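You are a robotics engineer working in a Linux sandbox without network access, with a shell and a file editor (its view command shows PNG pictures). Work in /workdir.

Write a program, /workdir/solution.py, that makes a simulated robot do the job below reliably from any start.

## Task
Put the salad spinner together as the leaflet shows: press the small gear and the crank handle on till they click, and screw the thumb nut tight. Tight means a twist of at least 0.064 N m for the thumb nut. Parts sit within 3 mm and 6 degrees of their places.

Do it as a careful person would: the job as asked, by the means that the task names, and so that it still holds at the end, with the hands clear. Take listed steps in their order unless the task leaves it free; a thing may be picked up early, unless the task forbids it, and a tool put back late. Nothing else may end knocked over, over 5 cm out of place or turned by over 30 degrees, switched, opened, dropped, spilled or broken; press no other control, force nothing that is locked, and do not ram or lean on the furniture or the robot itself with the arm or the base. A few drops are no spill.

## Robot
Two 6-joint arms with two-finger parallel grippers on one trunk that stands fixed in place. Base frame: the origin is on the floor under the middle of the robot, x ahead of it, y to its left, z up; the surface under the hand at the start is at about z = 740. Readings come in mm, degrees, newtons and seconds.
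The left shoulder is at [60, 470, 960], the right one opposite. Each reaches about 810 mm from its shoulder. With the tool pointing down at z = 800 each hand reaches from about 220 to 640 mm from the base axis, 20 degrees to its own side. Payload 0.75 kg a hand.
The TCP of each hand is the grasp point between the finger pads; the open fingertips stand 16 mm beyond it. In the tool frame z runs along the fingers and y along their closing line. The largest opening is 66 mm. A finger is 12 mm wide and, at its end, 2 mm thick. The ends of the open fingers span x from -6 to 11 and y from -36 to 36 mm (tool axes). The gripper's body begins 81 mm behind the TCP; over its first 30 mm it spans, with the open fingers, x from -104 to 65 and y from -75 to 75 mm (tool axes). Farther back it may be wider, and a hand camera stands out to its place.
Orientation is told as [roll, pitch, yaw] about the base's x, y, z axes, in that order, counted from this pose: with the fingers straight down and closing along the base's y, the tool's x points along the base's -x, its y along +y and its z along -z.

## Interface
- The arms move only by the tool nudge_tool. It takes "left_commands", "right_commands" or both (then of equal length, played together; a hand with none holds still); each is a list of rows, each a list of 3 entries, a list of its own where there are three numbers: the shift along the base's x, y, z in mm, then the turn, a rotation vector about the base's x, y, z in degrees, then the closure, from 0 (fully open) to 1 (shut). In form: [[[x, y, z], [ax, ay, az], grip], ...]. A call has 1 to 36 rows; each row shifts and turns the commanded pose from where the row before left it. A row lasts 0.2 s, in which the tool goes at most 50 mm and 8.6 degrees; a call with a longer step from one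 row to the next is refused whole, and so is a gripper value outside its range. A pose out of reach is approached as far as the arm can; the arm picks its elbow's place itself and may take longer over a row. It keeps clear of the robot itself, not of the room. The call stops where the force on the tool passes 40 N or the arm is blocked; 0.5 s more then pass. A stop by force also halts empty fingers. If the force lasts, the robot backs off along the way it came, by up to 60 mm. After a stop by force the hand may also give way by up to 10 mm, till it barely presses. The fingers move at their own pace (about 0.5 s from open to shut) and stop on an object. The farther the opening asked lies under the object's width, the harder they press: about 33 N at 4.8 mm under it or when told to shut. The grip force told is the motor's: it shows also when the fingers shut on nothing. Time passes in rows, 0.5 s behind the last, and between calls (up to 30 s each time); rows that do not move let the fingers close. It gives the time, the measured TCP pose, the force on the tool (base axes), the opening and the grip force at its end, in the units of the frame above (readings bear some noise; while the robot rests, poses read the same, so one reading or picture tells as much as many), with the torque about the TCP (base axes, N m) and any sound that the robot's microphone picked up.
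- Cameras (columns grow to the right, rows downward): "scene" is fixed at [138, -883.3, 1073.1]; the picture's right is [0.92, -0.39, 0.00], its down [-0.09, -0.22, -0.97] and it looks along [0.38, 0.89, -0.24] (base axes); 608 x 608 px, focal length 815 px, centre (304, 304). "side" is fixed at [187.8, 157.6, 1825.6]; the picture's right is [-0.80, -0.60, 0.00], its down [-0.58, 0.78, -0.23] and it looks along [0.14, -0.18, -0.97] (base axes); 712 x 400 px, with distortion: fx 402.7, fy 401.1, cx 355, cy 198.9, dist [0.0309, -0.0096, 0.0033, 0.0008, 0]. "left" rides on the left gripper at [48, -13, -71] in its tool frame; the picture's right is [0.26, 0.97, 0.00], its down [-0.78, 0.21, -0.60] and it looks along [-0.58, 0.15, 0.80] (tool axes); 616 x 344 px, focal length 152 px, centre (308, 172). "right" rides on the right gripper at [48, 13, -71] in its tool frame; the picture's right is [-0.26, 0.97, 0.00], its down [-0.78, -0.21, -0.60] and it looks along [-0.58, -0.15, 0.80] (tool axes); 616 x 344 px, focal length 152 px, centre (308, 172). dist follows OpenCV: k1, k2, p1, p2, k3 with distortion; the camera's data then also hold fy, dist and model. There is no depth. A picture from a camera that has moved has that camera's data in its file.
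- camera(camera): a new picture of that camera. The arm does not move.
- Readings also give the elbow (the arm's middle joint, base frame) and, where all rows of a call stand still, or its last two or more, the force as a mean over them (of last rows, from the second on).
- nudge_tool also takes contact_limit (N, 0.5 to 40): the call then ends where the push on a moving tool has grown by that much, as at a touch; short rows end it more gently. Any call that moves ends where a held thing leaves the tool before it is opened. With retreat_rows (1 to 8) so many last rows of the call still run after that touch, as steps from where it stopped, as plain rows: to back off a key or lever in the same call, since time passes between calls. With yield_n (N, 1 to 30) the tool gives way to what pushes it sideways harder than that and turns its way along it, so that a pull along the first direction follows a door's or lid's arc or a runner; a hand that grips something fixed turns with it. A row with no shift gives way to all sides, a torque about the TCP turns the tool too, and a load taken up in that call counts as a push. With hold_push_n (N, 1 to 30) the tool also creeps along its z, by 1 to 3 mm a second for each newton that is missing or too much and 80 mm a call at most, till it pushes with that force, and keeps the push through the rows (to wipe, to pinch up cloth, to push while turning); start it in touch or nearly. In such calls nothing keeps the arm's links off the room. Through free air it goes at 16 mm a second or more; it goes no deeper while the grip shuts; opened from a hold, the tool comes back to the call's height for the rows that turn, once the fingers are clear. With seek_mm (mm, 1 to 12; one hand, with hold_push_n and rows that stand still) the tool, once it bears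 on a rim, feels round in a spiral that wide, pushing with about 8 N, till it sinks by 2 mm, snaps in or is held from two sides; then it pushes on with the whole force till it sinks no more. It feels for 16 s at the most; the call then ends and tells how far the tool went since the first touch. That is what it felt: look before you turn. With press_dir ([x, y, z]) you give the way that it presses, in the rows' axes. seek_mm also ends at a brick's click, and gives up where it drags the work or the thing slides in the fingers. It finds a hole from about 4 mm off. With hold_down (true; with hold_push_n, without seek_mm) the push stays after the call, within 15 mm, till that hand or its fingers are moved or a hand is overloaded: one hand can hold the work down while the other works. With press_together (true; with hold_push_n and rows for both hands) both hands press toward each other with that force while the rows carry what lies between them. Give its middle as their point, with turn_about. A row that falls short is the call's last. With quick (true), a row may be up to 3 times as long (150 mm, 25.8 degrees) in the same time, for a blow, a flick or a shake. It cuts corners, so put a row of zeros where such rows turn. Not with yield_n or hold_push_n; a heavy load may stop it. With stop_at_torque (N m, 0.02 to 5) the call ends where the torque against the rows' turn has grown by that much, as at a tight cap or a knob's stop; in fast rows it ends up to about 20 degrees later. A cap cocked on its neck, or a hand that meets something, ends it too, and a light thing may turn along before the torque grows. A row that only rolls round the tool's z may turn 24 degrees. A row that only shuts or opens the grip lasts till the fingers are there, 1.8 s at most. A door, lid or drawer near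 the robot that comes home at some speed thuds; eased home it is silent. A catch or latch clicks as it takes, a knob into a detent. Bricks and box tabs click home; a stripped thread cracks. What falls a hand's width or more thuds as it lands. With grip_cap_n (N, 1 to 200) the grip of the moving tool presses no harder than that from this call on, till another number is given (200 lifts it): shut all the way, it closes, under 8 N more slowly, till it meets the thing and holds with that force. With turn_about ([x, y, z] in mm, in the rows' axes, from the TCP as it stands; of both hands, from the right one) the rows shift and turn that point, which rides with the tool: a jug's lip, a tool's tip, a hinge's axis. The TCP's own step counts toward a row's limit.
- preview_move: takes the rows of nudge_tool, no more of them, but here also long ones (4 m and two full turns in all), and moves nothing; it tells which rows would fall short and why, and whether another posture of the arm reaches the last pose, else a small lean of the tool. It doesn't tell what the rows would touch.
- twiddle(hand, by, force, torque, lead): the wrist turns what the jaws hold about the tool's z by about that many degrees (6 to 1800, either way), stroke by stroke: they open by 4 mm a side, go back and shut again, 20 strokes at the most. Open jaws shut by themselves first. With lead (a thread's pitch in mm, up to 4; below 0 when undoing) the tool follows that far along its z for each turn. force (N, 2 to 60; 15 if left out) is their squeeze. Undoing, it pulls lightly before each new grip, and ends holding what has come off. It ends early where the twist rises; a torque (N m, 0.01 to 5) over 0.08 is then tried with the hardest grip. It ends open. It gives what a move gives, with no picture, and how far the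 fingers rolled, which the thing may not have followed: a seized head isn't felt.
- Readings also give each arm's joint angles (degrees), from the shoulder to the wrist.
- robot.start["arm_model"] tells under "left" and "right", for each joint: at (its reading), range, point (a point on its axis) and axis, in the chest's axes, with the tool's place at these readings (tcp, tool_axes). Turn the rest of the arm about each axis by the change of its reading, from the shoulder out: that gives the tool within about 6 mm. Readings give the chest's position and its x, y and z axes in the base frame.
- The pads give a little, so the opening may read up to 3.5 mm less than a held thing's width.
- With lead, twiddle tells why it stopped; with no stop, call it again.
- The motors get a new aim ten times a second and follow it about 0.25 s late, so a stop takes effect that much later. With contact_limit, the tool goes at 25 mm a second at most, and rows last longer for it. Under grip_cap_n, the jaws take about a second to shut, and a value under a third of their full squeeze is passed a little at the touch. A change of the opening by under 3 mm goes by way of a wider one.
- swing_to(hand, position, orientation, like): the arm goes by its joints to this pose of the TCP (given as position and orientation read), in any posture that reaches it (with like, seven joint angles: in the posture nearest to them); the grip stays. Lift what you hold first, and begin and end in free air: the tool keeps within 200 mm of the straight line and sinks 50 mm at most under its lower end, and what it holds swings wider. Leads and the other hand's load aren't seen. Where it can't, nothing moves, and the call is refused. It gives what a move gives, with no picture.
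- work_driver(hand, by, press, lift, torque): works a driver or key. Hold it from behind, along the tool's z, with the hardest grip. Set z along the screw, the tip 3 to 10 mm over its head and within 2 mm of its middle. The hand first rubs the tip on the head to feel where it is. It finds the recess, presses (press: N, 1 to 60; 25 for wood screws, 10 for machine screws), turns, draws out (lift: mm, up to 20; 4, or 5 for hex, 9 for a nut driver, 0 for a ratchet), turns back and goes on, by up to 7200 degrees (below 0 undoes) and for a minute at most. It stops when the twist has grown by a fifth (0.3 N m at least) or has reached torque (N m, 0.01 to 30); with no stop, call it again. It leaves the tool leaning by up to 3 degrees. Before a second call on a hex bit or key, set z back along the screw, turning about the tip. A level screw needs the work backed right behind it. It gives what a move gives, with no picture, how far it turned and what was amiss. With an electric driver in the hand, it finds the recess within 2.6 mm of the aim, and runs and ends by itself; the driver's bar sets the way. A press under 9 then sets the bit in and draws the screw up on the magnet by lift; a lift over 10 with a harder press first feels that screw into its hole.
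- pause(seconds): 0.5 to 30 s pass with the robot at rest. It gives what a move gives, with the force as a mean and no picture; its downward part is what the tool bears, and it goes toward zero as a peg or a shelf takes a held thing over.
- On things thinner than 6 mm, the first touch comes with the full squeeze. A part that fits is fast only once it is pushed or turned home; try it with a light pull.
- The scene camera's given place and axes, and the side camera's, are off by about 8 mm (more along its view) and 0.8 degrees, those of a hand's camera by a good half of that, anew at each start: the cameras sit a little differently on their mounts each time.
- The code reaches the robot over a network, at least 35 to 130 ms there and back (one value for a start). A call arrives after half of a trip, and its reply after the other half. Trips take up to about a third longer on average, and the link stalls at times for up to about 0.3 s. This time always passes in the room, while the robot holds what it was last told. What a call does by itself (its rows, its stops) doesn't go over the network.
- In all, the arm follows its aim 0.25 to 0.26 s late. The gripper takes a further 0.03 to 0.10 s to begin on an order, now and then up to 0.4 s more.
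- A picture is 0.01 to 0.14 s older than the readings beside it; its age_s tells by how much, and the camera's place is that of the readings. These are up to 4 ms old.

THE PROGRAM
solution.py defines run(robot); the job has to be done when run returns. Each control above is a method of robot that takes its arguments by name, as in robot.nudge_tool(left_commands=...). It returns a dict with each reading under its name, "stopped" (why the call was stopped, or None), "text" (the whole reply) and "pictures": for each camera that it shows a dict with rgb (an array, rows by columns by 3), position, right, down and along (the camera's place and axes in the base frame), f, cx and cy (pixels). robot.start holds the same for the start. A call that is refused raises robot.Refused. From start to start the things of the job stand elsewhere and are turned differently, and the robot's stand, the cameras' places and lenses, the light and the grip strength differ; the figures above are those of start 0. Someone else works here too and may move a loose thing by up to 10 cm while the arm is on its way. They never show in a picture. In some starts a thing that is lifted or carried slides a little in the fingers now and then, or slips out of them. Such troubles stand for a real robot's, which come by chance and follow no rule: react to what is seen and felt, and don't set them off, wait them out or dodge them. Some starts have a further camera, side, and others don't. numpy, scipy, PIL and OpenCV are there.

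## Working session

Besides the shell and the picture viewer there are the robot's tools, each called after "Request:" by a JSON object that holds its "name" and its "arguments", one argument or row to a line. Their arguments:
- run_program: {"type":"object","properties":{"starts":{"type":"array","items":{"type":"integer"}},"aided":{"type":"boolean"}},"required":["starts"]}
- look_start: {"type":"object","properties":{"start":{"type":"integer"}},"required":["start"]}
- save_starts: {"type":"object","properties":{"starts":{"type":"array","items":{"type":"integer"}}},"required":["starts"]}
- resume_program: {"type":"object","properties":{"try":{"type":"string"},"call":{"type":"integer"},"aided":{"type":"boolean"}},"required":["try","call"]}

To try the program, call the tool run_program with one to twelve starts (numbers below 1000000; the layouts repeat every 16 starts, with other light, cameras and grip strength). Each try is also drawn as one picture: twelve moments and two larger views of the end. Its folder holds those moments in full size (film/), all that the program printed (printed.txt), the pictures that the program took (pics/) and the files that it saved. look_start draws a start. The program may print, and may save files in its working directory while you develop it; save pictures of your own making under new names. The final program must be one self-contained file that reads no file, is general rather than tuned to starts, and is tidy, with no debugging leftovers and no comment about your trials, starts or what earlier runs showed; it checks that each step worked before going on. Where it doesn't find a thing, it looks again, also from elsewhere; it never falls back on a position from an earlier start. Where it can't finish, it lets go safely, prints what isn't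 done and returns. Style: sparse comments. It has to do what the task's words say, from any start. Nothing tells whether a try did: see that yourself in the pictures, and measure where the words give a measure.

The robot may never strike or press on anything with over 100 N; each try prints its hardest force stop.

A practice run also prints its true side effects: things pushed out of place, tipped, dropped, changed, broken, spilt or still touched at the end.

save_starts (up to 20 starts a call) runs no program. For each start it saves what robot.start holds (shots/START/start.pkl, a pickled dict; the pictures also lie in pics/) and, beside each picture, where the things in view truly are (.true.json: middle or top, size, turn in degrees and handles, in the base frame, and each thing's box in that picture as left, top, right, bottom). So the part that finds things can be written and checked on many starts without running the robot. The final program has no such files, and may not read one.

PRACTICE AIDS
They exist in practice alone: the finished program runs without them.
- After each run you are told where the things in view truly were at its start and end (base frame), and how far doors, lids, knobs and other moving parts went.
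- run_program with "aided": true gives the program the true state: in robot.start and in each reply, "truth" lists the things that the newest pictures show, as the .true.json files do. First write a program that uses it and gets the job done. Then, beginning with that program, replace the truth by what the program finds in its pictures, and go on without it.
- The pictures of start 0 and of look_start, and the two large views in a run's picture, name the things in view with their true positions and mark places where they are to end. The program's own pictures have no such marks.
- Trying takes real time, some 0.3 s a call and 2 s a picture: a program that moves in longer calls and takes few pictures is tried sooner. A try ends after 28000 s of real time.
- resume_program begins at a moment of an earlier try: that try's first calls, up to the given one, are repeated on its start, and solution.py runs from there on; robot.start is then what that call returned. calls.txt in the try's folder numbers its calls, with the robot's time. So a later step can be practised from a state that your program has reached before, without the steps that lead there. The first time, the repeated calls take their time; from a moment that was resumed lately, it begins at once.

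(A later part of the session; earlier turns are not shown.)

```bash
cd /workdir; wc -l src/*; cat src/50_job.py
```

```text
  115 src/10_geometry.py
  175 src/20_vision.py
  112 src/30_shapes.py
  147 src/35_find.py
  269 src/40_arm.py
  710 src/50_job.py
 1528 total


# ---------------------------------------------------------------- the table

class Table:
    """A map of where the bare top shows and where the trays stand."""

    CORNER, SIZE, STEP = np.array([160.0, -640.0]), (150, 320), 4.0

    def __init__(self, views, parts):
        self.cells = np.dstack([*(np.indices(self.SIZE) * self.STEP + self.CORNER[:, None, None]), np.zeros(self.SIZE)])
        wood = np.max([v.from_above(v.colour("wood") * v.clear(), TABLE, self.CORNER, self.SIZE, self.STEP) for v in views], 0)
        covered = (wood < 0.5) & (self.distance(parts["bowl"].p) > 78)
        self.tray = cv2.morphologyEx(covered.astype(np.uint8), cv2.MORPH_OPEN, np.ones((21, 21), np.uint8))
        self.margin = sum(cv2.distanceTransform(m, cv2.DIST_L2, 5) for m in (self.tray, 1 - self.tray)) * self.STEP
        self.front = min(pose.p[0] - FACES[name][0] for name, pose in parts.items())

    def distance(self, p):
        return np.linalg.norm(self.cells - flat(p), axis=2)

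    def cell(self, p):
        return np.unravel_index(np.argmin(self.distance(p)), self.SIZE)

    def height(self, p):
        return TABLE + 4.0 * self.tray[self.cell(p)]

    def rims(self, p):
        """The trays' rims near p, as upright cylinders: x, y, radius, top."""
        cells = self.cells[(self.tray > 0) & (self.margin <= self.STEP) & (self.distance(p) < 70)]
        return np.c_[cells[:, :2], np.tile([4.0, TABLE + 12], (len(cells), 1))]

    def best(self, cost, what):
        if not np.isfinite(cost.min()):
            raise Failed(f"there is no free place for the {what}")
        p = self.cells[np.unravel_index(np.argmin(cost), self.SIZE)]
        return flat(p, self.height(p))


# ---------------------------------------------------------------- the job

HEIGHTS = {"bowl": 86, "basket": 64, "disc": 44, "lid": 54, "gear": 14, "wheel": 37, "nut": 14, "handle": 30}
WIDTHS = {"basket": 24, "disc": 10.5, "lid": 29, "gear": 31, "wheel": 20.5, "nut": 25.7, "handle": 22}
# how high over a part's underside the fingertips stay
TIPS = {"basket": 14, "disc": 11, "lid": 10.5, "gear": 2, "wheel": 10, "nut": 3.5, "handle": 12}
SMALL = ("gear", "wheel", "nut", "handle")
# what a part goes on, how far off its axis, the heights at which it enters and sits, what it may lack, the push
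Seat = namedtuple("Seat", "parent x entry home slack force")
SEATS = {
    "basket": Seat("bowl", 0, 25, 9, 5.0, 4), "disc": Seat("basket", 0, 64, 58, 3.0, 4),
    "lid": Seat("disc", 0, 44, 13, 3.5, 4), "gear": Seat("lid", 0, 31, 21, 2.5, 16),
    "wheel": Seat("lid", STUD, 54, 21, 3.0, 4), "nut": Seat("wheel", 0, 33, 30, 1.5, 4),
    "handle": Seat("wheel", PIN + 0.9, 37, 22, 2.5, 16),
}
CLICKS = ("gear", "handle")


def tool_frame(yaw, lean):
    return spin(yaw) @ rot([0, -lean, 0]) @ DOWN


def tool_yaw(R):
    return heading(R[:, 1]) - 90


def placed(name, pose):
    return [pose.p + solid @ pose.R.T for solid in SHAPES[name].solids]


def stud_error(p, R):
    """How far the stud of a lid in that pose points past the right shoulder."""
    return wrap(heading(shoulder("right") - p) - heading(R[:, 0]))


def clearance(points, cylinders):
    """How near the points come to each of these upright cylinders: x, y, radius, top."""
    sideways = np.linalg.norm(points[:, None, :2] - cylinders[:, :2], axis=2) - cylinders[:, 2]
    return np.maximum(sideways, points[:, None, 2] - cylinders[:, 3]).min(0)


def elbow_room(offset):
    """By how much the gripper clears the spinner and its crank when it picks something at that offset from it."""
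    crank = 60 * unit([-0.55, -0.83, 0])
    return np.minimum(np.linalg.norm(offset[..., :2], axis=-1) - 145, np.linalg.norm((offset - crank)[..., :2], axis=-1) - 135)


def gripper_points(width):
    body = np.mgrid[-104:66:13, -75:76:15, -81:-80].reshape(3, -1).T
    camera = np.mgrid[35:66:15, -30:31:15, -62:-61].reshape(3, -1).T
    fingers = [(a + (b - a) * t) for s in finger_solids(width) for a, b in zip(s[:4], s[4:]) for t in (0, 0.2, 0.5)]
    return np.vstack([body, camera, fingers])


class Job:
    def __init__(self, robot):
        self.link = Link(robot)
        self.arms = {side: Arm(self.link, side) for side in SIDE}
        self.calibration = Calibration(self.arms.values())
        self.parts, self.mounted, self.views, self.doubted = {}, ["bowl"], [], set()
        self.table, self.spot = None, np.array([390.0, 0.0, TABLE])

    @property
    def ceiling(self):
        """The height at which a part or the fingertips pass over everything."""
        return max([TABLE + HEIGHTS["bowl"]] + [pose.p[2] + HEIGHTS[name] for name, pose in self.parts.items()]) + 30

    # ------------------------------------------------------------ looking round

    def park(self, arm):
        rest = np.array([300.0, self.spot[1] + 350.0 * SIDE[arm.side], 1000.0])
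        if norm(arm.pose[0] - rest) > 40:
            arm.closure = 0.0
            arm.travel(rest, tool_frame(heading(self.spot - rest), 0), self.ceiling + 40, 45.0)

    def other(self, side):
        return self.arms["left" if side == "right" else "right"]

    def take(self, side):
        """That arm, with the other one out of its way."""
        self.park(self.other(side))
        return self.arms[side]

    def nearest(self, p):
        return self.take(min(SIDE, key=lambda side: norm(shoulder(side) - p)))

    def lean_for(self, arm, p, reach=REACH):
        """How far the tool has to lean away from the shoulder to get to p."""
        yaw = heading(p - arm.shoulder)
        return next((a for a in range(41) if arm.stretch(p, tool_frame(yaw, a)) < reach), 41)

    def look_from(self, arm, p, height=0.0):
        p = flat(p, max(height, self.ceiling + 10))
        R = tool_frame(heading(p - arm.shoulder), min(self.lean_for(arm, p), 30))
        arm.closure = 0.0
        arm.travel(arm.drawn_in(p, R), R, p[2], 45.0)
        return arm.look()

    def set_up_cameras(self):
        self.views = []
        for side, arm in self.arms.items():
            views = [arm.look()]
            arm.bias += views[0].read[0] - arm.read("position")
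            for x in (500, 320):
                arm.travel(np.array([x, 240.0 * SIDE[side], 1000.0]), DOWN, 960.0, 45.0)
                views.append(arm.look())
            arm.lens = calibrate_lens(side, views)
            for view in views:
                view.place().maps.clear()
            arm.gain = white_balance(views[-1])
            for view in views:
                view.maps.clear()
            self.views += views

    def survey(self):
        self.set_up_cameras()
        self.calibration.sightings, close = [], []
        for view in self.views:
            for name in ("lid", "disc"):
                pose = detect(view, name)
                if pose and pose.score > 0.7:
                    self.calibration.add(view, name, pose, TABLE + 4, name)
        self.calibration.update()
        self.find_in_survey()
        for side, name in (("left", "disc"), ("right", "lid")):
            arm, group = self.take(side), name
            for back in (70, -30):
                p = (self.parts.get(name) or self.search(name)).p
                view = self.look_from(arm, p - back * unit(flat(p - arm.shoulder)))
                pose = detect(view, name, near=p, within=130)
                if pose:
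                    group += " moved" * (norm(flat(pose.p - p)) > 18)
                    self.calibration.add(view, name, pose, TABLE + 4, group)
                    self.parts[name] = pose
            close.append(view)
            self.calibration.update()
        self.find_in_survey()
        for name in FACES:
            if name not in self.parts:
                self.search(name)
        for view in close:
            self.review(view.place(), view.p)
        self.table = Table(self.views, self.parts)

    def taken_up(self, name):
        """Where a loose part can't be, since a large one stands there."""
        return [(pose.p, 85) for other, pose in self.parts.items() if name in SMALL and other not in SMALL]

    def find_in_survey(self):
        for name in FACES:
            found = [(pose.score / (1 + (norm(flat(pose.p - view.eye)) / 400) ** 2), pose) for view in self.views
                     for pose in [detect(view.place(), name, avoid=self.taken_up(name))] if pose]
            if found:
                self.parts[name] = max(found, key=lambda c: c[0])[1]

    def review(self, view, about):
        """Notes where the loose parts round that place have been moved to; tells whether any was."""
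        moved = False
        for name, old in self.parts.items():
            if name not in self.mounted + [view.arm.holds] and norm(flat(old.p - about)) < FACES[name][0] + 210:
                pose = detect(view, name, near=old.p, within=115, avoid=self.taken_up(name), known=old.R)
                if pose and pose.score > 0.4 and norm(flat(pose.p - old.p)) > 35:
                    self.parts[name], moved = pose, True
        return moved

    def level_of(self, name):
        """The height of a mounted part's underside."""
        return TABLE if name == "bowl" else self.level_of(SEATS[name].parent) + SEATS[name].home

    def search(self, name):
        """Looks for the part all over the table, beginning where it was last."""
        places = [np.array([x, y, 0.0]) for y in (-420, -220, 0, 220, 420) for x in (340, 500)]
        last = self.parts[name].p if name in self.parts else places[2]
        levels = [(self.level_of(name), ())] if name in self.mounted else [(TABLE + 2, self.taken_up(name))]
        if "lid" in self.mounted and name not in self.mounted:
            levels.append((self.level_of("lid") + 9, [(self.entry(name), 6)]))
        for place in [last] + sorted(places, key=lambda p: norm(flat(p - last))):
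            view = self.look_from(self.nearest(place), place, 920.0)
            for level, avoid in levels:
                pose = detect(view, name, level, place, 260, avoid)
                if pose and (level < TABLE + 15 or norm(flat(pose.p - self.parts["bowl"].p)) < 130):
                    self.parts[name] = pose
                    return pose
        raise Failed(f"the {name} is nowhere to be seen")

    def inspect(self, arm, name):
        """A close look with the open hand at a part of the spinner; what is mounted is taken to have moved along."""
        for _ in range(3):
            old = self.parts[name].p
            view = self.look_from(self.take(arm.side), old - 15 * unit(flat(old - arm.shoulder)))
            pose = detect(view, name, self.level_of(name), old, 130, known=self.parts[name].R) or self.search(name)
            for other in self.mounted:
                self.parts[other].p = self.parts[other].p + flat(pose.p - old) * (self.parts[other] is not pose)
            self.parts[name] = pose
            if norm(flat(pose.p - old)) < 25:
                return view
        raise Failed(f"the {name} can't be seen from close by")

    # ------------------------------------------------------------ picking up and setting down

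    def obstacles(self, name):
        found = [(*pose.p[:2], 92 if other == "bowl" else FACES[other][0] + 3,
                  pose.p[2] + {"lid": 10, "disc": 11, "wheel": 22}.get(other, HEIGHTS[other]))
                 for other, pose in self.parts.items() if other != name]
        pegs = [(*self.parts[other].at(x)[:2], 6, self.parts[other].p[2] + HEIGHTS[other])
                for other, x in (("disc", 0), ("lid", STUD), ("wheel", PIN)) if other != name]
        return np.array(found + pegs)

    def grasps(self, arm, name, lean):
        """Ways to take the part, as cost and tool's pose. A standing one is taken with at least that lean."""
        pose = self.parts[name]
        if lies(pose):
            for turn, tilt in [(0, -35), *product((0, 180), (0, 15, 30))]:
                R = tool_frame(heading(pose.R[:, 2]) + turn, tilt)
                yield (tilt + 35) * 2, pose.at(0, 23) - R @ [3, 0, 8], R
            return
        middle, span = (heading(-pose.R[:, 0]), 20) if name in ("lid", "wheel") else (heading(pose.p - arm.shoulder), 150)
        ways = {0: 0.0}
        if name == "lid":
            ways = {back: abs(stud_error(self.spot, spin(heading(arm.shoulder - self.spot) + back))) for back in (0, 180)}
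        for turn, back in product(range(-span, span + 1, 10), ways):
            for tilt in np.arange(lean, 41, 2.0):
                R = tool_frame(middle + turn + back, tilt)
                low = min((R @ [x, 0, 15.65])[2] for x in (-1, 8.65))
                p = flat(pose.p - R @ [2.5, 0, 10], pose.p[2] + TIPS[name] - low)
                if arm.stretch(p + 40 * UP, R) < REACH:
                    yield tilt + abs(turn) / span * 3 + ways[back], p, R
                    break

    def plan_grasp(self, arm, name, lean):
        """The cost and the tool's pose of the best grasp."""
        points, best = gripper_points(WIDTHS[name] + 18), (np.inf, None, None)
        obstacles, rims = self.obstacles(name), self.table.rims(self.parts[name].p)
        for cost, p, R in self.grasps(arm, name, lean):
            world, joints = p + points @ R.T, np.abs(arm.inverse(p, R))
            cost += (2 * np.maximum(12 - clearance(world, obstacles), 0).sum() + 5 * max(joints[5] - 160, 0)
                     + 1.5 * np.max(6 - clearance(world, rims), initial=0))
            if arm.stretch(p + 40 * UP, R) < REACH and joints[4] < 118 and cost < best[0]:
                best = cost, p, R
        return best

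    def pick(self, arm, name, lean):
        for _ in range(6):
            _, p, R = self.plan_grasp(arm, name, lean)
            if p is None:
                raise Failed(f"the {name} is out of the {arm.side} arm's reach")
            old = flat(self.parts[name].p, footing(self.parts[name]))
            arm.closure = 0.0
            arm.travel(arm.drawn_in(flat(p, max(p[2] + 42, old[2] + HEIGHTS[name] + 28)), R), R,
                       self.ceiling + 10 if norm(flat(arm.pose[0] - p)) > 25 else 0.0, 40.0)
            pose = detect(arm.look(), name, old[2], old, 120, known=self.parts[name].R)
            if pose is None:
                self.search(name)
                self.take(arm.side)
                continue
            self.parts[name] = pose
            error = footing(pose) - self.table.height(pose.p)
            if name in SMALL and abs(error) < 5:
                pose.p[2] -= error / 2
            _, q, Q = self.plan_grasp(arm, name, lean)
            if q is None or norm(q - p) > 20 or norm(rotvec(Q @ R.T)) > 25:
                continue
            arm.closure = 1 - (WIDTHS[name] + 18) / OPEN
            arm.move(q + 24 * UP, Q)
            if arm.lower(q, Q) or arm.pose[0][2] < q[2] + (3 if name in ("gear", "nut") else 5):
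                arm.grip(0)
                if abs(arm.width - WIDTHS[name]) < 2.5:
                    p, R = arm.pose
< truncated lines 314-412 >
...- table.cells) < 5) for name in SMALL)
        cost += (np.maximum(100 - table.margin, 0) / 18) ** 2 + table.distance(bowl) / 800 + 0.3
        usable = (table.tray == 0) & (table.margin > 82) & (table.cells[..., 0] > max(table.front + 68, 350))
        for name in ("basket", "disc", "lid"):
            usable &= table.distance(self.parts[name].p) > FACES[name][0] + 105
        cost[table.cell(bowl)] -= 0.3
        usable[table.cell(bowl)] = True
        return table.best(np.where(usable, cost, np.inf), "bowl")

    def move_bowl(self, arm):
        bowl = self.parts["bowl"].p
        out = unit(flat(arm.shoulder - bowl))
        R = rot(np.cross(UP, out) * 11) @ spin(heading(out * SIDE[arm.side]) - 90) @ DOWN
        p = flat(bowl + out * 85.5 - R[:, 0] * 2.5, TABLE + 80)
        arm.closure = 0.45
        arm.travel(p - 45 * R[:, 2], R, 0.0)
        pose = detect(arm.look(), "bowl", TABLE, bowl, 130)
        if pose and norm(flat(pose.p - bowl)) > 12:
            return
        arm.move(p - 15 * R[:, 2], R, 10.0)
        if arm.lower(p, R):
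            arm.grip(0)
            if 1.2 < arm.width < 7:
                p, R = arm.pose
                there = p + flat(self.spot - bowl)
                lift = 24 + max((HEIGHTS[name] for name in SMALL for t in np.linspace(0, 1, 9)
                                 if norm(flat(bowl + t * (self.spot - bowl) - self.parts[name].p)) < 105), default=0)
                arm.rise(lift, 8.0)
                arm.travel(there + lift * UP, R, 0.0, 12.0)
                arm.lower(there - 3 * UP, R)
                self.parts["bowl"].p = self.spot.copy()
            arm.grip(30)
        arm.move(arm.pose[0] - 50 * R[:, 2], R, 15.0)

    def make_room(self):
        """Sets the bowl where both arms reach it, with no small part close by."""
        self.inspect(self.nearest(self.parts["bowl"].p), "bowl")
        self.spot = self.choose_spot()
        for _ in range(5):
            for name in SMALL:
                if elbow_room(self.parts[name].p - self.spot) < 0:
                    self.set_aside(name)
            if norm(flat(self.parts["bowl"].p - self.spot)) < 16:
                return
            arm = self.nearest(self.parts["bowl"].p)
            if self.review(self.inspect(arm, "bowl"), self.spot):
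                self.spot = self.choose_spot()
            else:
                self.move_bowl(arm)
                self.inspect(arm, "bowl")
        raise Failed("the bowl could not be set in reach")

    # ------------------------------------------------------------ putting parts on

    def entry(self, name):
        seat = SEATS[name]
        return self.parts[seat.parent].at(seat.x, seat.entry)

    def lid_turn(self, arm, p):
        """The lid's turn, within that arm's reach, with which its stud points at the right shoulder."""
        easy = self.level_turn(arm, p)
        error = stud_error(p, easy)
        for angle in np.linspace(error - np.clip(error, -25, 25), 0, 12):
            tool = arm.tool_pose(p + 35 * UP, spin(angle) @ easy)
            if arm.stretch(*tool) < REACH - 5 and abs(arm.inverse(*tool)[5]) < 160:
                break
        return spin(angle) @ easy

    def meshing_turn(self, arm, stud):
        """The wheel's turn that puts its teeth between the gear's, with the crank pointing outward."""
        gear = self.parts["gear"]
        outward = heading(stud - gear.p)
        return spin(outward + wrap(6 - 0.4 * wrap(heading(gear.R[:, 0]) - outward, 30), 12))

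    def bowl_change(self, before):
        """How much of the bowl's foot differs from an earlier picture of the idle hand."""
        now, bowl = before.arm.look(), self.parts["bowl"].p
        foot = np.vstack([turned((r, 0), (r, 20)) for r in range(56, 100, 4)])
        foot = now.pixels(bowl + foot[foot @ unit(flat(now.eye - bowl)) > 15])
        a, b = (np.diff(np.log([view.sample(gaussian_filter(layer, 1) + 15, foot) for layer in np.moveaxis(view.rgb, 2, 0)]), axis=0)
                for view in (before, now))
        return np.mean(np.linalg.norm(a - b - np.median(a - b, 1)[:, None], axis=0) > 0.09)

    def measure(self, arm):
        """Looks at the held part and at what it goes on; gives how high it stands over its seat."""
        view, name = arm.look(), arm.holds
        seat = SEATS[name]
        part, parent = self.measure_held(arm, view), self.parts[seat.parent]
        if name == "handle":
            view.hide(view.hidden + placed("nut", Pose(parent.at(0, 22))))
        if name in SMALL:
            pose = fit(SHAPES[seat.parent], [view], parent, (6, 3, 2, 1.5), (4, 4, 2), 1.0, 3.0 * (seat.parent == "wheel") + 0.01)
            if pose.support > 0.35:
                self.parts[seat.parent] = parent = pose
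            elif part.p[2] > self.entry(name)[2] + (18 if pose.support > 0.15 else 4):
                raise Failed(f"the {seat.parent} is not where it was")
        gap = part.p[2] - parent.at(seat.x, seat.home)[2]
        if not part.support and (name in SMALL or gap > seat.entry - seat.home) or gap < -6:
            raise Failed(f"the {name} sits askew in the fingers")
        return gap

    def catches_on_pin(self, arm, p, Q):
        """Feeds the handle just past the pin's top at p. If it bears on that, it is blocked or the lid tips."""
        if arm.push(*arm.tool_pose(p - 3 * UP, Q), 0.0) > 2.5:
            return True
        view, wheel = arm.look(), self.parts["wheel"]
        view.hide(placed("handle", arm.part_pose()) + placed("wheel", wheel))
        lid = fit(SHAPES["lid"], [view], self.parts["lid"], (8, 4, 2, 1.5), (4, 4, 4), 4.0)
        return lid.support > 0.5 and tilt_of(lid.R) > 3.2

    def insert(self, arm, name, Q):
        """Brings the held part down on its seat; where it catches, tries again a little to the side."""
        seat = SEATS[name]
        depth, self.link.snapped = seat.entry - seat.home, False
        out = unit(flat(self.entry(name) - arm.shoulder))
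        across, stride = np.cross(UP, out), 1.3 if name in SMALL else 3.0
        for a, b in ((0, 0), (0, 0), (-1, 0), (1, 0), (0, 1), (0, -1), (1.5, 1.5), (-1.5, -1.5), (1.5, -1.5), (-1.5, 1.5)):
            target = lambda: self.entry(name) + stride * (a * out + b * across)
            arm.lower(*arm.tool_pose(target() + 8 * UP, Q))
            if self.measure(arm) > depth:
                arm.aim(arm.held.p, target(), 0.55 if name in ("nut", "handle") else 0.8)
            arm.dip(max(arm.part_pose().p[2] - target()[2], 0) + 3)
            if name == "handle" and self.catches_on_pin(arm, target(), Q):
                arm.rise(22, 5.0)
                self.measure(arm)
                continue
            home = target() - (depth + 5) * UP
            left = arm.push(*arm.tool_pose(home, Q), 0.0)
            if name in CLICKS and self.link.snapped:
                return
            if name == "handle" and left < 1.5:
                raise Failed("the handle has tipped over in the fingers")
            gap = self.measure(arm)
            if gap < depth - 2 or gap < seat.slack:
                arm.push(*arm.tool_pose(flat(arm.part_pose().p, home[2]), Q), seat.force)
                if name in CLICKS and self.link.snapped:
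                    return
                gap = self.measure(arm) if gap > seat.slack else gap
            if gap < seat.slack:
                return
            if name == "wheel" and gap < 13:
                Q = spin(wrap(heading(Q[:, 0]) + 4 - heading(self.entry(name) - self.parts["gear"].p), 12)
                         + heading(self.entry(name) - self.parts["gear"].p))
            arm.rise(max(depth - gap, 0) + (9 if name == "nut" else 16), 5.0)
        raise Failed(f"the {name} does not go on")

    def seated(self, arm, name):
        """Looks whether the part sits in its place."""
        seat = SEATS[name]
        home = self.parts[seat.parent].at(seat.x, seat.home)
        view = self.look_from(arm, home - 15 * unit(flat(home - arm.shoulder)))
        pose = detect(view, name, home[2], home, 45, known=self.parts[name].R)
        if pose is None:
            return False
        self.parts[name] = pose
        return norm(flat(pose.p - home)) < 7 and pose.p[2] - home[2] < seat.slack + 1.5 and tilt_of(pose.R) < 4

    def press_home(self, arm, name):
        """Presses on the part's top with the shut fingers."""
        if self.seated(arm, name):
            R, top = arm.pose[1], self.parts[name].at(0, HEIGHTS[name])
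            p = top - R @ [3.8, 0, 15.65]
            arm.closure = 1.0
            arm.travel(p + 25 * UP, R, 0.0, 15.0)
            arm.lower(p + 4 * UP, R)
            arm.push(p - 8 * UP, R, 28.0, 3.0)
            arm.rise(35)

    def put_on(self, name):
        seat = SEATS[name]
        arm, lean, needed = self.choose_arm(name, self.entry(name))
        if name in SMALL and needed > max(lean + 8, 20):
            self.set_aside(name)
            arm, lean, _ = self.choose_arm(name, self.entry(name))
        view = self.inspect(arm, name if name in self.mounted else seat.parent)
        if name == "basket" and norm(flat(self.parts["bowl"].p - self.spot)) > 30:
            self.make_room()
            view = self.inspect(self.take(arm.side), "bowl")
        if name == "wheel":
            self.parts["gear"] = detect(view, "gear", self.level_of("gear"), self.parts["lid"].p, 20) or self.parts["gear"]
        before = None if name in SMALL else self.other(arm.side).look()
        target = self.entry(name)
        self.pick(arm, name, self.lean_for(arm, target + 35 * UP, REACH - 15))
        if lies(self.parts[name]):
            raise Failed(f"the {name} has fallen over")
        Q = {"wheel": self.meshing_turn, "lid": self.lid_turn}.get(name, self.level_turn)(arm, target)
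        self.carry(arm, target + 25 * UP if name in SMALL else flat(target, self.ceiling), Q)
        self.measure(arm)
        if before and name not in self.doubted and self.bowl_change(before) > 0.16:
            self.doubted.add(name)
            raise Failed("the spinner seems to have been moved")
        self.insert(arm, name, Q)
        self.release(arm)
        if name in CLICKS and not self.link.snapped:
            self.press_home(arm, name)
        if not self.seated(arm, name) and not (name in CLICKS and self.link.snapped):
            raise Failed(f"the {name} is not in its place")
        self.mounted += [name] * (name not in self.mounted)

    def turn_lid(self):
        """Puts the lid on anew if its stud points away from the right arm."""
        if abs(stud_error(self.parts["lid"].p, self.parts["lid"].R)) > 50:
            self.put_on("lid")

    # ------------------------------------------------------------ the thumb nut

    def find_nut(self, view):
        wheel = self.parts["wheel"]
        nut = detect(view, "nut", min(self.parts["nut"].p[2], wheel.p[2] + 27), wheel.p, 40)
        if nut is None:
            raise Failed("the nut is not on the stud")
        self.parts["nut"] = nut
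        return flat(nut.p, wheel.p[2] + 43)

    def turn_till_tight(self, arm, free):
        """Small turns at the thread's end, bearing down so that the spinner stays put. free is the idle torque."""
        arm.grip(0, grip_cap_n=20)
        p, R = arm.pose
        arm.move(p - 4 * UP, R)
        twists = [0.0, 0.0]
        while len(twists) < 14 and arm.twist < 170 and sum(twists[-2:]) < 0.32 and twists[-1] < 0.22:
            arm.roll(2.5)
            twists.append(arm.read("torque")[2] - free)
        arm.send([arm.joints])
        return max(twists) > 0.22 or sorted(twists)[-3] > 0.11 or sum(twists[-2:]) > 0.32

    def screw_nut(self):
        arm = self.nearest(self.parts["nut"].p)
        arm.reset_command()
        p = self.find_nut(self.inspect(arm, "wheel"))
        R = tool_frame(heading(p - arm.shoulder) + 150, 0)
        arm.closure = 1 - 38 / OPEN
        arm.travel(p + 35 * UP, R, 0.0)
        if not arm.lower(p + UP, R):
            raise Failed("the fingers don't get round the nut")
        arm.send([arm.joints])
        free, tight = [0.0], False
        for _ in range(14):
            arm.grip(0, grip_cap_n=15)
            if abs(arm.width - WIDTHS["nut"]) > 2.5:
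                break
            stopped = arm.roll(150 - arm.twist, 20.0, stop_at_torque=0.08)
            free += [] if stopped else [arm.read("torque")[2]]
            arm.grip(37)
            if stopped:
                arm.roll(min(100 - arm.twist, 0))
                p = self.find_nut(arm.look())
                arm.aim(np.zeros(3), flat(p, arm.pose[0][2]), 1.2)
                tight = self.turn_till_tight(arm, np.median(free))
                if tight:
                    break
                arm.grip(37)
            miss = p - arm.pose[0]
            arm.play_rows([(0.6 * miss * (np.abs(miss) > [1.5, 1.5, 2.0]), np.zeros(3))])
            arm.roll(-150 - arm.twist)
        arm.grip(38, grip_cap_n=200)
        arm.rise(35)
        self.find_nut(self.inspect(arm, "wheel"))
        if not tight or self.parts["nut"].p[2] - self.parts["wheel"].p[2] > 26.5:
            raise Failed("the nut is not tight")

    # ------------------------------------------------------------ the whole job

    def let_go(self):
        """Sets down what a hand still holds, and draws the hands up."""
        for arm in self.arms.values():
            name = arm.holds
            if name and arm.width > 0.5 * WIDTHS[name]:
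                arm.rise(max(self.ceiling - arm.part_pose().p[2], 0), 8.0)
                self.put_aside(arm)
            elif arm.pose[0][2] < self.ceiling - 10:
                arm.grip(min(arm.width + 14, OPEN), grip_cap_n=200)
                arm.rise(self.ceiling + 10 - arm.pose[0][2])
            arm.holds = None

    def attempt(self, step, tries=6):
        for _ in range(tries):
            try:
                self.let_go()
                step()
                return True
            except Failed as trouble:
                print(f"Trouble: {trouble}.")
        return False

    def steps(self):
        put = lambda name: lambda: self.put_on(name)
        return [("find the parts", self.survey), ("set the bowl in reach", self.make_room),
                ("put the basket in", put("basket")), ("put the drive disc on", put("disc")),
                ("put the lid on", put("lid")), ("turn the lid's stud into reach", self.turn_lid),
                ("press the small gear on", put("gear")), ("put the crank wheel on", put("wheel")),
                ("put the thumb nut on", put("nut")), ("screw the thumb nut tight", self.screw_nut),
                ("press the crank handle on", put("handle"))]

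    def clear_hands(self):
        for arm in self.arms.values():
            self.park(arm)


def run(robot):
    job = Job(robot)
    steps = job.steps()
    while steps and job.attempt(steps[0][1]):
        steps.pop(0)
    job.attempt(job.clear_hands)
    print("Not done: " + "; ".join(words for words, _ in steps) if steps else "The salad spinner is put together.")
```

```bash
cd /workdir; sed -n 308,416p src/50_job.py
```

```text
                    return arm.rise(25, 8.0)
                arm.grip(WIDTHS[name] + 18)
            arm.rise(45)
        raise Failed(f"the {name} could not be gripped")

    def carry(self, arm, p, Q):
        """Takes the held part over everything to that pose."""
        tool, R = arm.tool_pose(p, Q)
        arm.travel(arm.drawn_in(tool, R), R, tool[2] + max(self.ceiling - p[2], 0), 25.0)

    def level_turn(self, arm, p):
        """The held part's turn with which it lies level at p and the tool looks away from the shoulder."""
        return spin(heading(arm.part_pose().R[:, 0]) + heading(p - arm.shoulder) - tool_yaw(arm.pose[1]))

    def measure_held(self, arm, view):
        name = arm.holds
        if arm.width < 0.5 * WIDTHS[name]:
            raise Failed(f"the {name} has slipped out of the fingers")
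        guess = Pose(view.p + view.R @ arm.held.p, view.R @ arm.held.R)
        start = slide(HELD[name], view, guess, {"wheel": range(-16, 17, 2), "gear": range(-15, 15, 5)}.get(name, (0,)),
                      (-15, -9, 0, 9, 15) if name == "handle" else (0,))
        tip = 5.0 if name == "handle" else 1.5 if name in SMALL else 3.0
        refine = lambda pose: fit(HELD[name], [view], pose, (3, 2, 1.5), (3, 1, 3), (1.0, tip),
                                  3.0 if name in ("gear", "wheel") else 0.01, spin(tool_yaw(view.R)))
        pose = refine(start)
        if name == "handle":  # white before the white lid: it takes good evidence that it has slid
            unmoved = refine(guess)
            pose = pose if pose.support > 1.2 * unmoved.support else unmoved
        pose = pose if pose.support > (0.1 if name == "basket" else 0.33) else guess
        arm.held = Pose(view.R.T @ (pose.p - view.p), view.R.T @ pose.R, pose.support)
        view.hide(placed(name, pose))
        return pose

    def release(self, arm):
        name, pose = arm.holds, arm.part_pose()
        arm.grip(WIDTHS[name] + 14)
        self.parts[name], arm.holds = pose, None
        arm.rise(max(30, pose.p[2] + HEIGHTS[name] + 28 - arm.pose[0][2]))

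    def free_place(self, arm, name):
        """An even place in easy reach of that arm, clear of the other parts and of the spinner."""
        table, radius = self.table, FACES[name][0]
        room = np.min([table.distance(pose.p) - FACES[other][0] for other, pose in self.parts.items() if other != name], 0)
        room -= radius + 20 * (name == "wheel")
        apart = np.minimum(*(elbow_room(table.cells - p) for p in (self.spot, self.parts["bowl"].p))) - radius
        reach, lack = table.distance(arm.shoulder), lambda have, want: np.maximum(want - have, 0)
        cost = (table.distance(self.parts[name].p) / 20 + lack(room, 70) + 30 * lack(room, 25) + 12 * lack(apart, 8)
                + lack(table.margin - radius, 35) + 30 * lack(table.margin - radius, 12) + lack(500, reach) / 4)
        if lies(self.parts[name]):
            cost += lack(room, 160) + np.abs(reach - 440)
        usable = ((reach > 260) & (reach < 580) & (table.cells[..., 0] > table.front + radius + 10)
                  & (np.abs(table.cells[..., 1]) < 470))
        return table.best(np.where(usable, cost, np.inf), name)

    def choose_arm(self, name, target=None):
        """The arm that can take the part, and bring it to the target, with the least lean."""
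        options = []
        for side, arm in self.arms.items():
            lean = 0 if target is None else self.lean_for(arm, target + 35 * UP, REACH - 15)
            cost, _, R = self.plan_grasp(arm, name, lean)
            if R is not None:
                options.append((cost + 12 * (side == "left"), side, lean, tilt_of(R @ DOWN)))
        if not options:
            self.search(name)
            raise Failed(f"the {name} is out of reach")
        _, side, lean, needed = min(options)
        return self.take(side), lean, needed

    def put_aside(self, arm):
        """Sets a large part back, and a small one on a free place; a fallen one upright if the grip allows it."""
        name, self.link.snapped = arm.holds, False
        for _ in range(3):
            p = self.free_place(arm, name) if name in SMALL else self.parts[name].p
            Q = self.level_turn(arm, p) if name in SMALL else spin(heading(self.parts[name].R[:, 0]))
            if lies(self.parts[name]) and tilt_of(arm.tool_pose(p, Q)[1] @ DOWN) > 55:
                p, Q = p + LYING_HEIGHT * UP, spin(heading(p - arm.shoulder)) @ LYING
            self.carry(arm, p + 70 * UP, Q)
            view = arm.look()
            self.measure_held(arm, view)
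            if not self.review(view, p):
                break
        arm.lower(*arm.tool_pose(p + 2 * UP, Q))
        arm.push(*arm.tool_pose(p - 4 * UP, Q), 0.0, 3.0)
        self.release(arm)

    def set_aside(self, name):
        arm = self.choose_arm(name)[0]
        self.pick(arm, name, 0)
        self.put_aside(arm)

    # ------------------------------------------------------------ making room

    def choose_spot(self):
        """Where on the bare table both arms can work on the spinner."""
        table, bowl = self.table, self.parts["bowl"].p
        cost = sum((np.maximum(table.distance(shoulder(side)) - 560, 0) / scale) ** 2
                   for side, scale in (("left", 40), ("right", 50)))
        cost += sum(0.5 * (elbow_room(self.parts[name].p - table.cells) < 5) for name in SMALL)
        cost += (np.maximum(100 - table.margin, 0) / 18) ** 2 + table.distance(bowl) / 800 + 0.3
        usable = (table.tray == 0) & (table.margin > 82) & (table.cells[..., 0] > max(table.front + 68, 350))
        for name in ("basket", "disc", "lid"):
            usable &= table.distance(self.parts[name].p) > FACES[name][0] + 105
        cost[table.cell(bowl)] -= 0.3
        usable[table.cell(bowl)] = True
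        return table.best(np.where(usable, cost, np.inf), "bowl")

    def move_bowl(self, arm):
        bowl = self.parts["bowl"].p
        out = unit(flat(arm.shoulder - bowl))
```

```bash
cd /workdir; cat src/40_arm.py
```

```text
# ---------------------------------------------------------------- the arms

STIFFNESS = 4.0  # N m per degree, shoulder and elbow
REACH = 585.0  # shoulder to wrist, with the elbow still a little bent
OPEN = 66.0


class Link:
    """The robot, its latest readings and what its microphone has picked up."""

    def __init__(self, robot):
        self.robot, self.reading, self.snapped = robot, robot.start, False

    def call(self, name, **arguments):
        try:
            reply = getattr(self.robot, name)(**arguments)
        except self.robot.Refused as refusal:
            raise Failed(f"{name} was refused: {refusal}")
        if "clock" in reply:
            self.reading = reply
        self.snapped |= "snap" in str(reply.get("heard"))
        return reply


class Arm:
    """Poses are true ones: the joints' readings plus the offsets that the pictures have shown."""

    def __init__(self, link, side):
        self.link, self.side, self.shoulder = link, side, shoulder(side)
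        self.offset, self.lead, self.bias = np.zeros(6), np.zeros(6), np.zeros(3)
        self.lens, self.gain = mount(side), np.ones(3)
        self.closure, self.holds, self.held, self.command = 0.0, None, None, DOWN

    def read(self, name):
        return np.asarray(self.link.reading[f"{self.side}_{name}"], float)

    @property
    def joints(self):
        R = Rotation.from_euler("xyz", self.read("orientation"), degrees=True).as_matrix() @ DOWN
        return inverse(self.side, self.read("position"), R)

    @property
    def pose(self):
        return self.forward(self.joints)

    @property
    def width(self):
        return float(self.read("gripper_width"))

    @property
    def twist(self):
        return -SIDE[self.side] * self.joints[5]

    def forward(self, q):
        return forward(self.side, q + self.offset)

    def inverse(self, p, R):
        return inverse(self.side, p, R) - self.offset

    def stretch(self, p, R):
        return norm(p - 200 * R[:, 2] - self.shoulder)

    def drawn_in(self, p, R):
        """The nearest place at that height which is in reach."""
        wrist = p - 200 * R[:, 2] - self.shoulder
        return p - unit(flat(wrist)) * max(0.0, norm(wrist[:2]) - np.sqrt(REACH ** 2 - wrist[2] ** 2))

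    def look(self):
        return View(self, self.link.call("camera", camera=self.side)["pictures"][self.side], self.width)

    def play_rows(self, rows, **limits):
        """Plays rows of (shift, turn) and keeps track of the commanded orientation."""
        for i in range(0, len(rows), 36):
            batch = [[list(map(float, shift)), list(map(float, turn)), self.closure] for shift, turn in rows[i:i + 36]]
            stopped = self.link.call("nudge_tool", **{f"{self.side}_commands": batch}, **limits)["stopped"]
            if stopped:
                self.lead, self.command = np.zeros(6), forward(self.side, self.joints)[1]
                return stopped
            for _, turn, _ in batch:
                self.command = rot(turn) @ self.command
        return None

    def roll(self, angle, step=23.0, **limits):
        """Turns the last joint alone."""
        count = int(abs(angle) / step) + 1
        return self.play_rows([(np.zeros(3), self.command[:, 2] * angle / count)] * count, **limits)

    def send(self, path):
        """Commands these joint angles, one row each."""
        poses = [forward(self.side, q) for q in [self.joints + self.lead, *path]]
        rows = []
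        for (p0, R0), (p1, R1) in zip(poses, poses[1:]):
            shift, turn = p1 - p0, rotvec(R1 @ R0.T)
            parts = int(max(norm(shift) / 48, norm(turn) / 8.4)) + 1
            rows += [(shift / parts, turn / parts)] * parts
        stopped = self.play_rows(rows)
        if not stopped:
            self.lead = path[-1] - self.joints
        return stopped

    def play(self):
        """How many degrees friction holds each joint behind its command."""
        p, R = self.pose
        return np.array([0.15, 0.13 + 0.0016 * norm(flat(p - 200 * R[:, 2] - self.shoulder)), 0.38, 0.1, 0.17, 0.1])

    def move(self, p, R, step=30.0):
        """A straight move, with each joint's command leading it by its play."""
        p0, start, play = self.pose[0], self.joints, self.play()
        change = self.inverse(p, R) - start
        count = int(max(norm(p - p0) / step, np.abs(change).max() / 6.5)) + 1
        last, lead, way, path = start, np.clip(self.lead, -play, play), np.zeros(6), []
        for t in np.arange(1, count + 1) / count:
            q = self.inverse(p0 + (p - p0) * t, self.forward(start + change * t)[1])
            way = np.where(np.abs(q - last) > 0.04 / count, np.sign(q - last), way)
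            lead = np.where(way != 0, way * play, lead * 0.8)
            path.append(q + lead)
            last = q
        stopped = self.send(path)
        if not stopped:
            play = self.play()
            moved = ((self.joints - start) * way > 0.1) | (np.abs(change) > 2)
            self.lead = np.where(moved, way * play, np.clip(self.lead, -play, play))
        return stopped

    def turn_joints(self, change):
        """Turns single joints; the others keep their commands."""
        play, start = self.play(), self.joints
        stopped = self.send([start + change + np.where(change == 0, np.clip(self.lead, -play, play), np.sign(change) * play)])
        self.lead = np.where((self.joints - start) * np.sign(change) > 0.1, np.sign(change) * play, np.clip(self.lead, -play, play))
        return stopped

    def lever(self, point):
        """How far a point of the tool moves for each degree of each joint."""
        q = self.joints
        places = [p + R @ point for p, R in map(self.forward, [q, *(q + 0.01 * np.eye(6))])]
        return 100 * (np.array(places[1:]) - places[0])

    def lower(self, p, R):
        """Comes down on the pose in shrinking steps, so that the big joints don't reverse. False if it is blocked."""
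        short = False
        for _ in range(6):
            z = self.pose[0][2]
            gap = z - p[2]
            if gap < 1.5 and norm(flat(self.pose[0] - p)) < 2.5:
                break
            step = 0.6 * gap if gap > 7 else gap
            if self.move(flat(p, z - step), R, 12.0):
                return False
            again, short = short, z - self.pose[0][2] < 0.7 * step - 3
            if short and again or self.read("ft_force")[2] > (7 if short else 12):
                return False
        return True

    def rise(self, height, step=10.0):
        p, R = self.pose
        self.travel(self.drawn_in(p + height * UP, R), R, 0.0, step)

    def reset_command(self):
        """Rises a little by a call that sets the command itself, so that the command is known exactly."""
        p, R = forward(self.side, self.joints)
        p = self.drawn_in(p + 30 * UP, R)
        angles = Rotation.from_matrix(R @ DOWN).as_euler("xyz", degrees=True)
        self.link.call("swing_to", hand=self.side, position=p.tolist(), orientation=angles.tolist(),
                       like=self.read("joint angles").tolist())
        self.lead, self.command = np.zeros(6), R

    def aim(self, point, target, tolerance):
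        """Swings the wrist until the shoulder alone would bring that point of the tool down on the target."""
        for _ in range(int(4 / tolerance)):
            p, R = self.pose
            lever, miss = self.lever(point), target - p - R @ point
            miss -= lever[1] * miss[2] / lever[1, 2]
            change = np.linalg.solve(lever[3:5, :2].T, miss[:2])
            change *= np.abs(change) * np.linalg.norm(lever[3:5, :2], axis=1) > tolerance
            if not change.any():
                break
            self.turn_joints(np.r_[0, 0, 0, np.clip(change, -1, 1), 0])

    def dip(self, depth):
        return self.turn_joints(np.eye(6)[1] * depth / -self.lever(np.zeros(3))[1, 2])

    def travel(self, p, R, height, step=35.0):
        """Up to that height, across, and down to the pose."""
        p0, R0 = self.pose
        legs = [(flat(p0, height), R0)] if p0[2] < height - 8 else []
        legs += [(flat(p, height), R)] if p[2] < height - 8 else []
        for q, Q in [(self.drawn_in(*leg), leg[1]) for leg in legs] + [(p, R)]:
            if self.move(q, Q, step):
                raise Failed(f"the {self.side} arm was stopped on its way")

    def grip(self, width, **limits):
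        self.closure = float(np.clip(1 - width / OPEN, 0, 1))
        self.play_rows([(np.zeros(3), np.zeros(3))] * 2, **limits)

    def push(self, p, R, force, step=4.0):
        """Goes down to the pose; where it is blocked it presses with up to that force. Gives the height left.

        The shoulder and elbow lead by what an upright force bends them, so nothing is dragged sideways.
        """
        load, play = 0.0, self.play()
        for _ in range(40):
            z, q = self.pose[0][2], self.joints
            if z < p[2] + 0.7:
                break
            change = self.inverse(flat(p, max(z - step, p[2])), R) - q
            bend = -np.degrees(self.lever(np.zeros(3))[:, 2]) * [0, 1, 1, 0, 0, 0] * load / 1000 / STIFFNESS
            lead = np.where(np.abs(change) > 0.15, np.sign(change) * play, np.clip(self.lead, -play, play))
            if self.send([q + change + np.r_[lead[0], play[1], lead[2:]] + bend]):
                break
            sunk = z - self.pose[0][2]
            if self.link.snapped:
                force = 0.0
            if sunk < 0.8:
                if load >= force:
                    break
                load = min(load + 4.0, force)
            elif sunk > 0.7 * step:
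                load = max(load - 8.0, 0.0)
        left = self.pose[0][2] - p[2]
        self.send([self.joints])
        return left

    def part_pose(self):
        p, R = self.pose
        return Pose(p + R @ self.held.p, R @ self.held.R)

    def tool_pose(self, p, R):
        """The tool's pose that brings the held part to this pose."""
        tool = R @ self.held.R.T
        return p - tool @ self.held.p, tool


class Calibration:
    """Finds the joints' offsets from round parts that lie level, at a known height, and are seen more than once."""

    def __init__(self, arms):
        self.arms, self.sightings = list(arms), []

    def add(self, view, name, pose, height, group):
        pose = fit(SHAPES[name], [view], pose, (3, 2, 1.5), (50, 50, 50), 20.0)
        if pose.support < 0.8 or pose.count < 60:
            return
        spread = np.linalg.inv(pose.info)[:5, :5] * 0.7 + np.diag([0.5, 0.5, 0.7, 0.2, 0.2]) ** 2
        self.sightings.append((view.arm, inverse(view.arm.side, *view.read), view.R.T @ (pose.p - view.p),
                               view.R.T @ pose.R[:, 2], np.linalg.cholesky(np.linalg.inv(spread)).T, height, group))

    def update(self):
        groups = list({s[-1]: 0 for s in self.sightings})

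        def seen(x):
            for arm, q, p, axis, weight, height, group in self.sightings:
                tool_p, tool_R = forward(arm.side, q + x[:12].reshape(2, 6)[self.arms.index(arm)])
                yield tool_p + tool_R @ p, np.degrees(tool_R @ axis), weight, height, groups.index(group)

        def misses(x):
            return np.concatenate([weight @ np.r_[p - flat(x[12 + 2 * i:], height), -axis[1], axis[0]]
                                   for p, axis, weight, height, i in seen(x)])

        if not groups:
            return
        x = np.concatenate([arm.offset for arm in self.arms])
        x = np.concatenate([x] + [np.median([s[0][:2] for s in seen(x) if s[-1] == i], 0) for i in range(len(groups))])
        usual = np.tile([0.9, 1.0, 1.5, 2.2, 2.2, 2.5], 2)
        for scale in (8.0, 2.0):
            x, _ = solve(misses, x, scale, lambda v: v[:12] / usual, steps=3)
        for arm, offset in zip(self.arms, x[:12].reshape(2, 6)):
            arm.offset = offset
```

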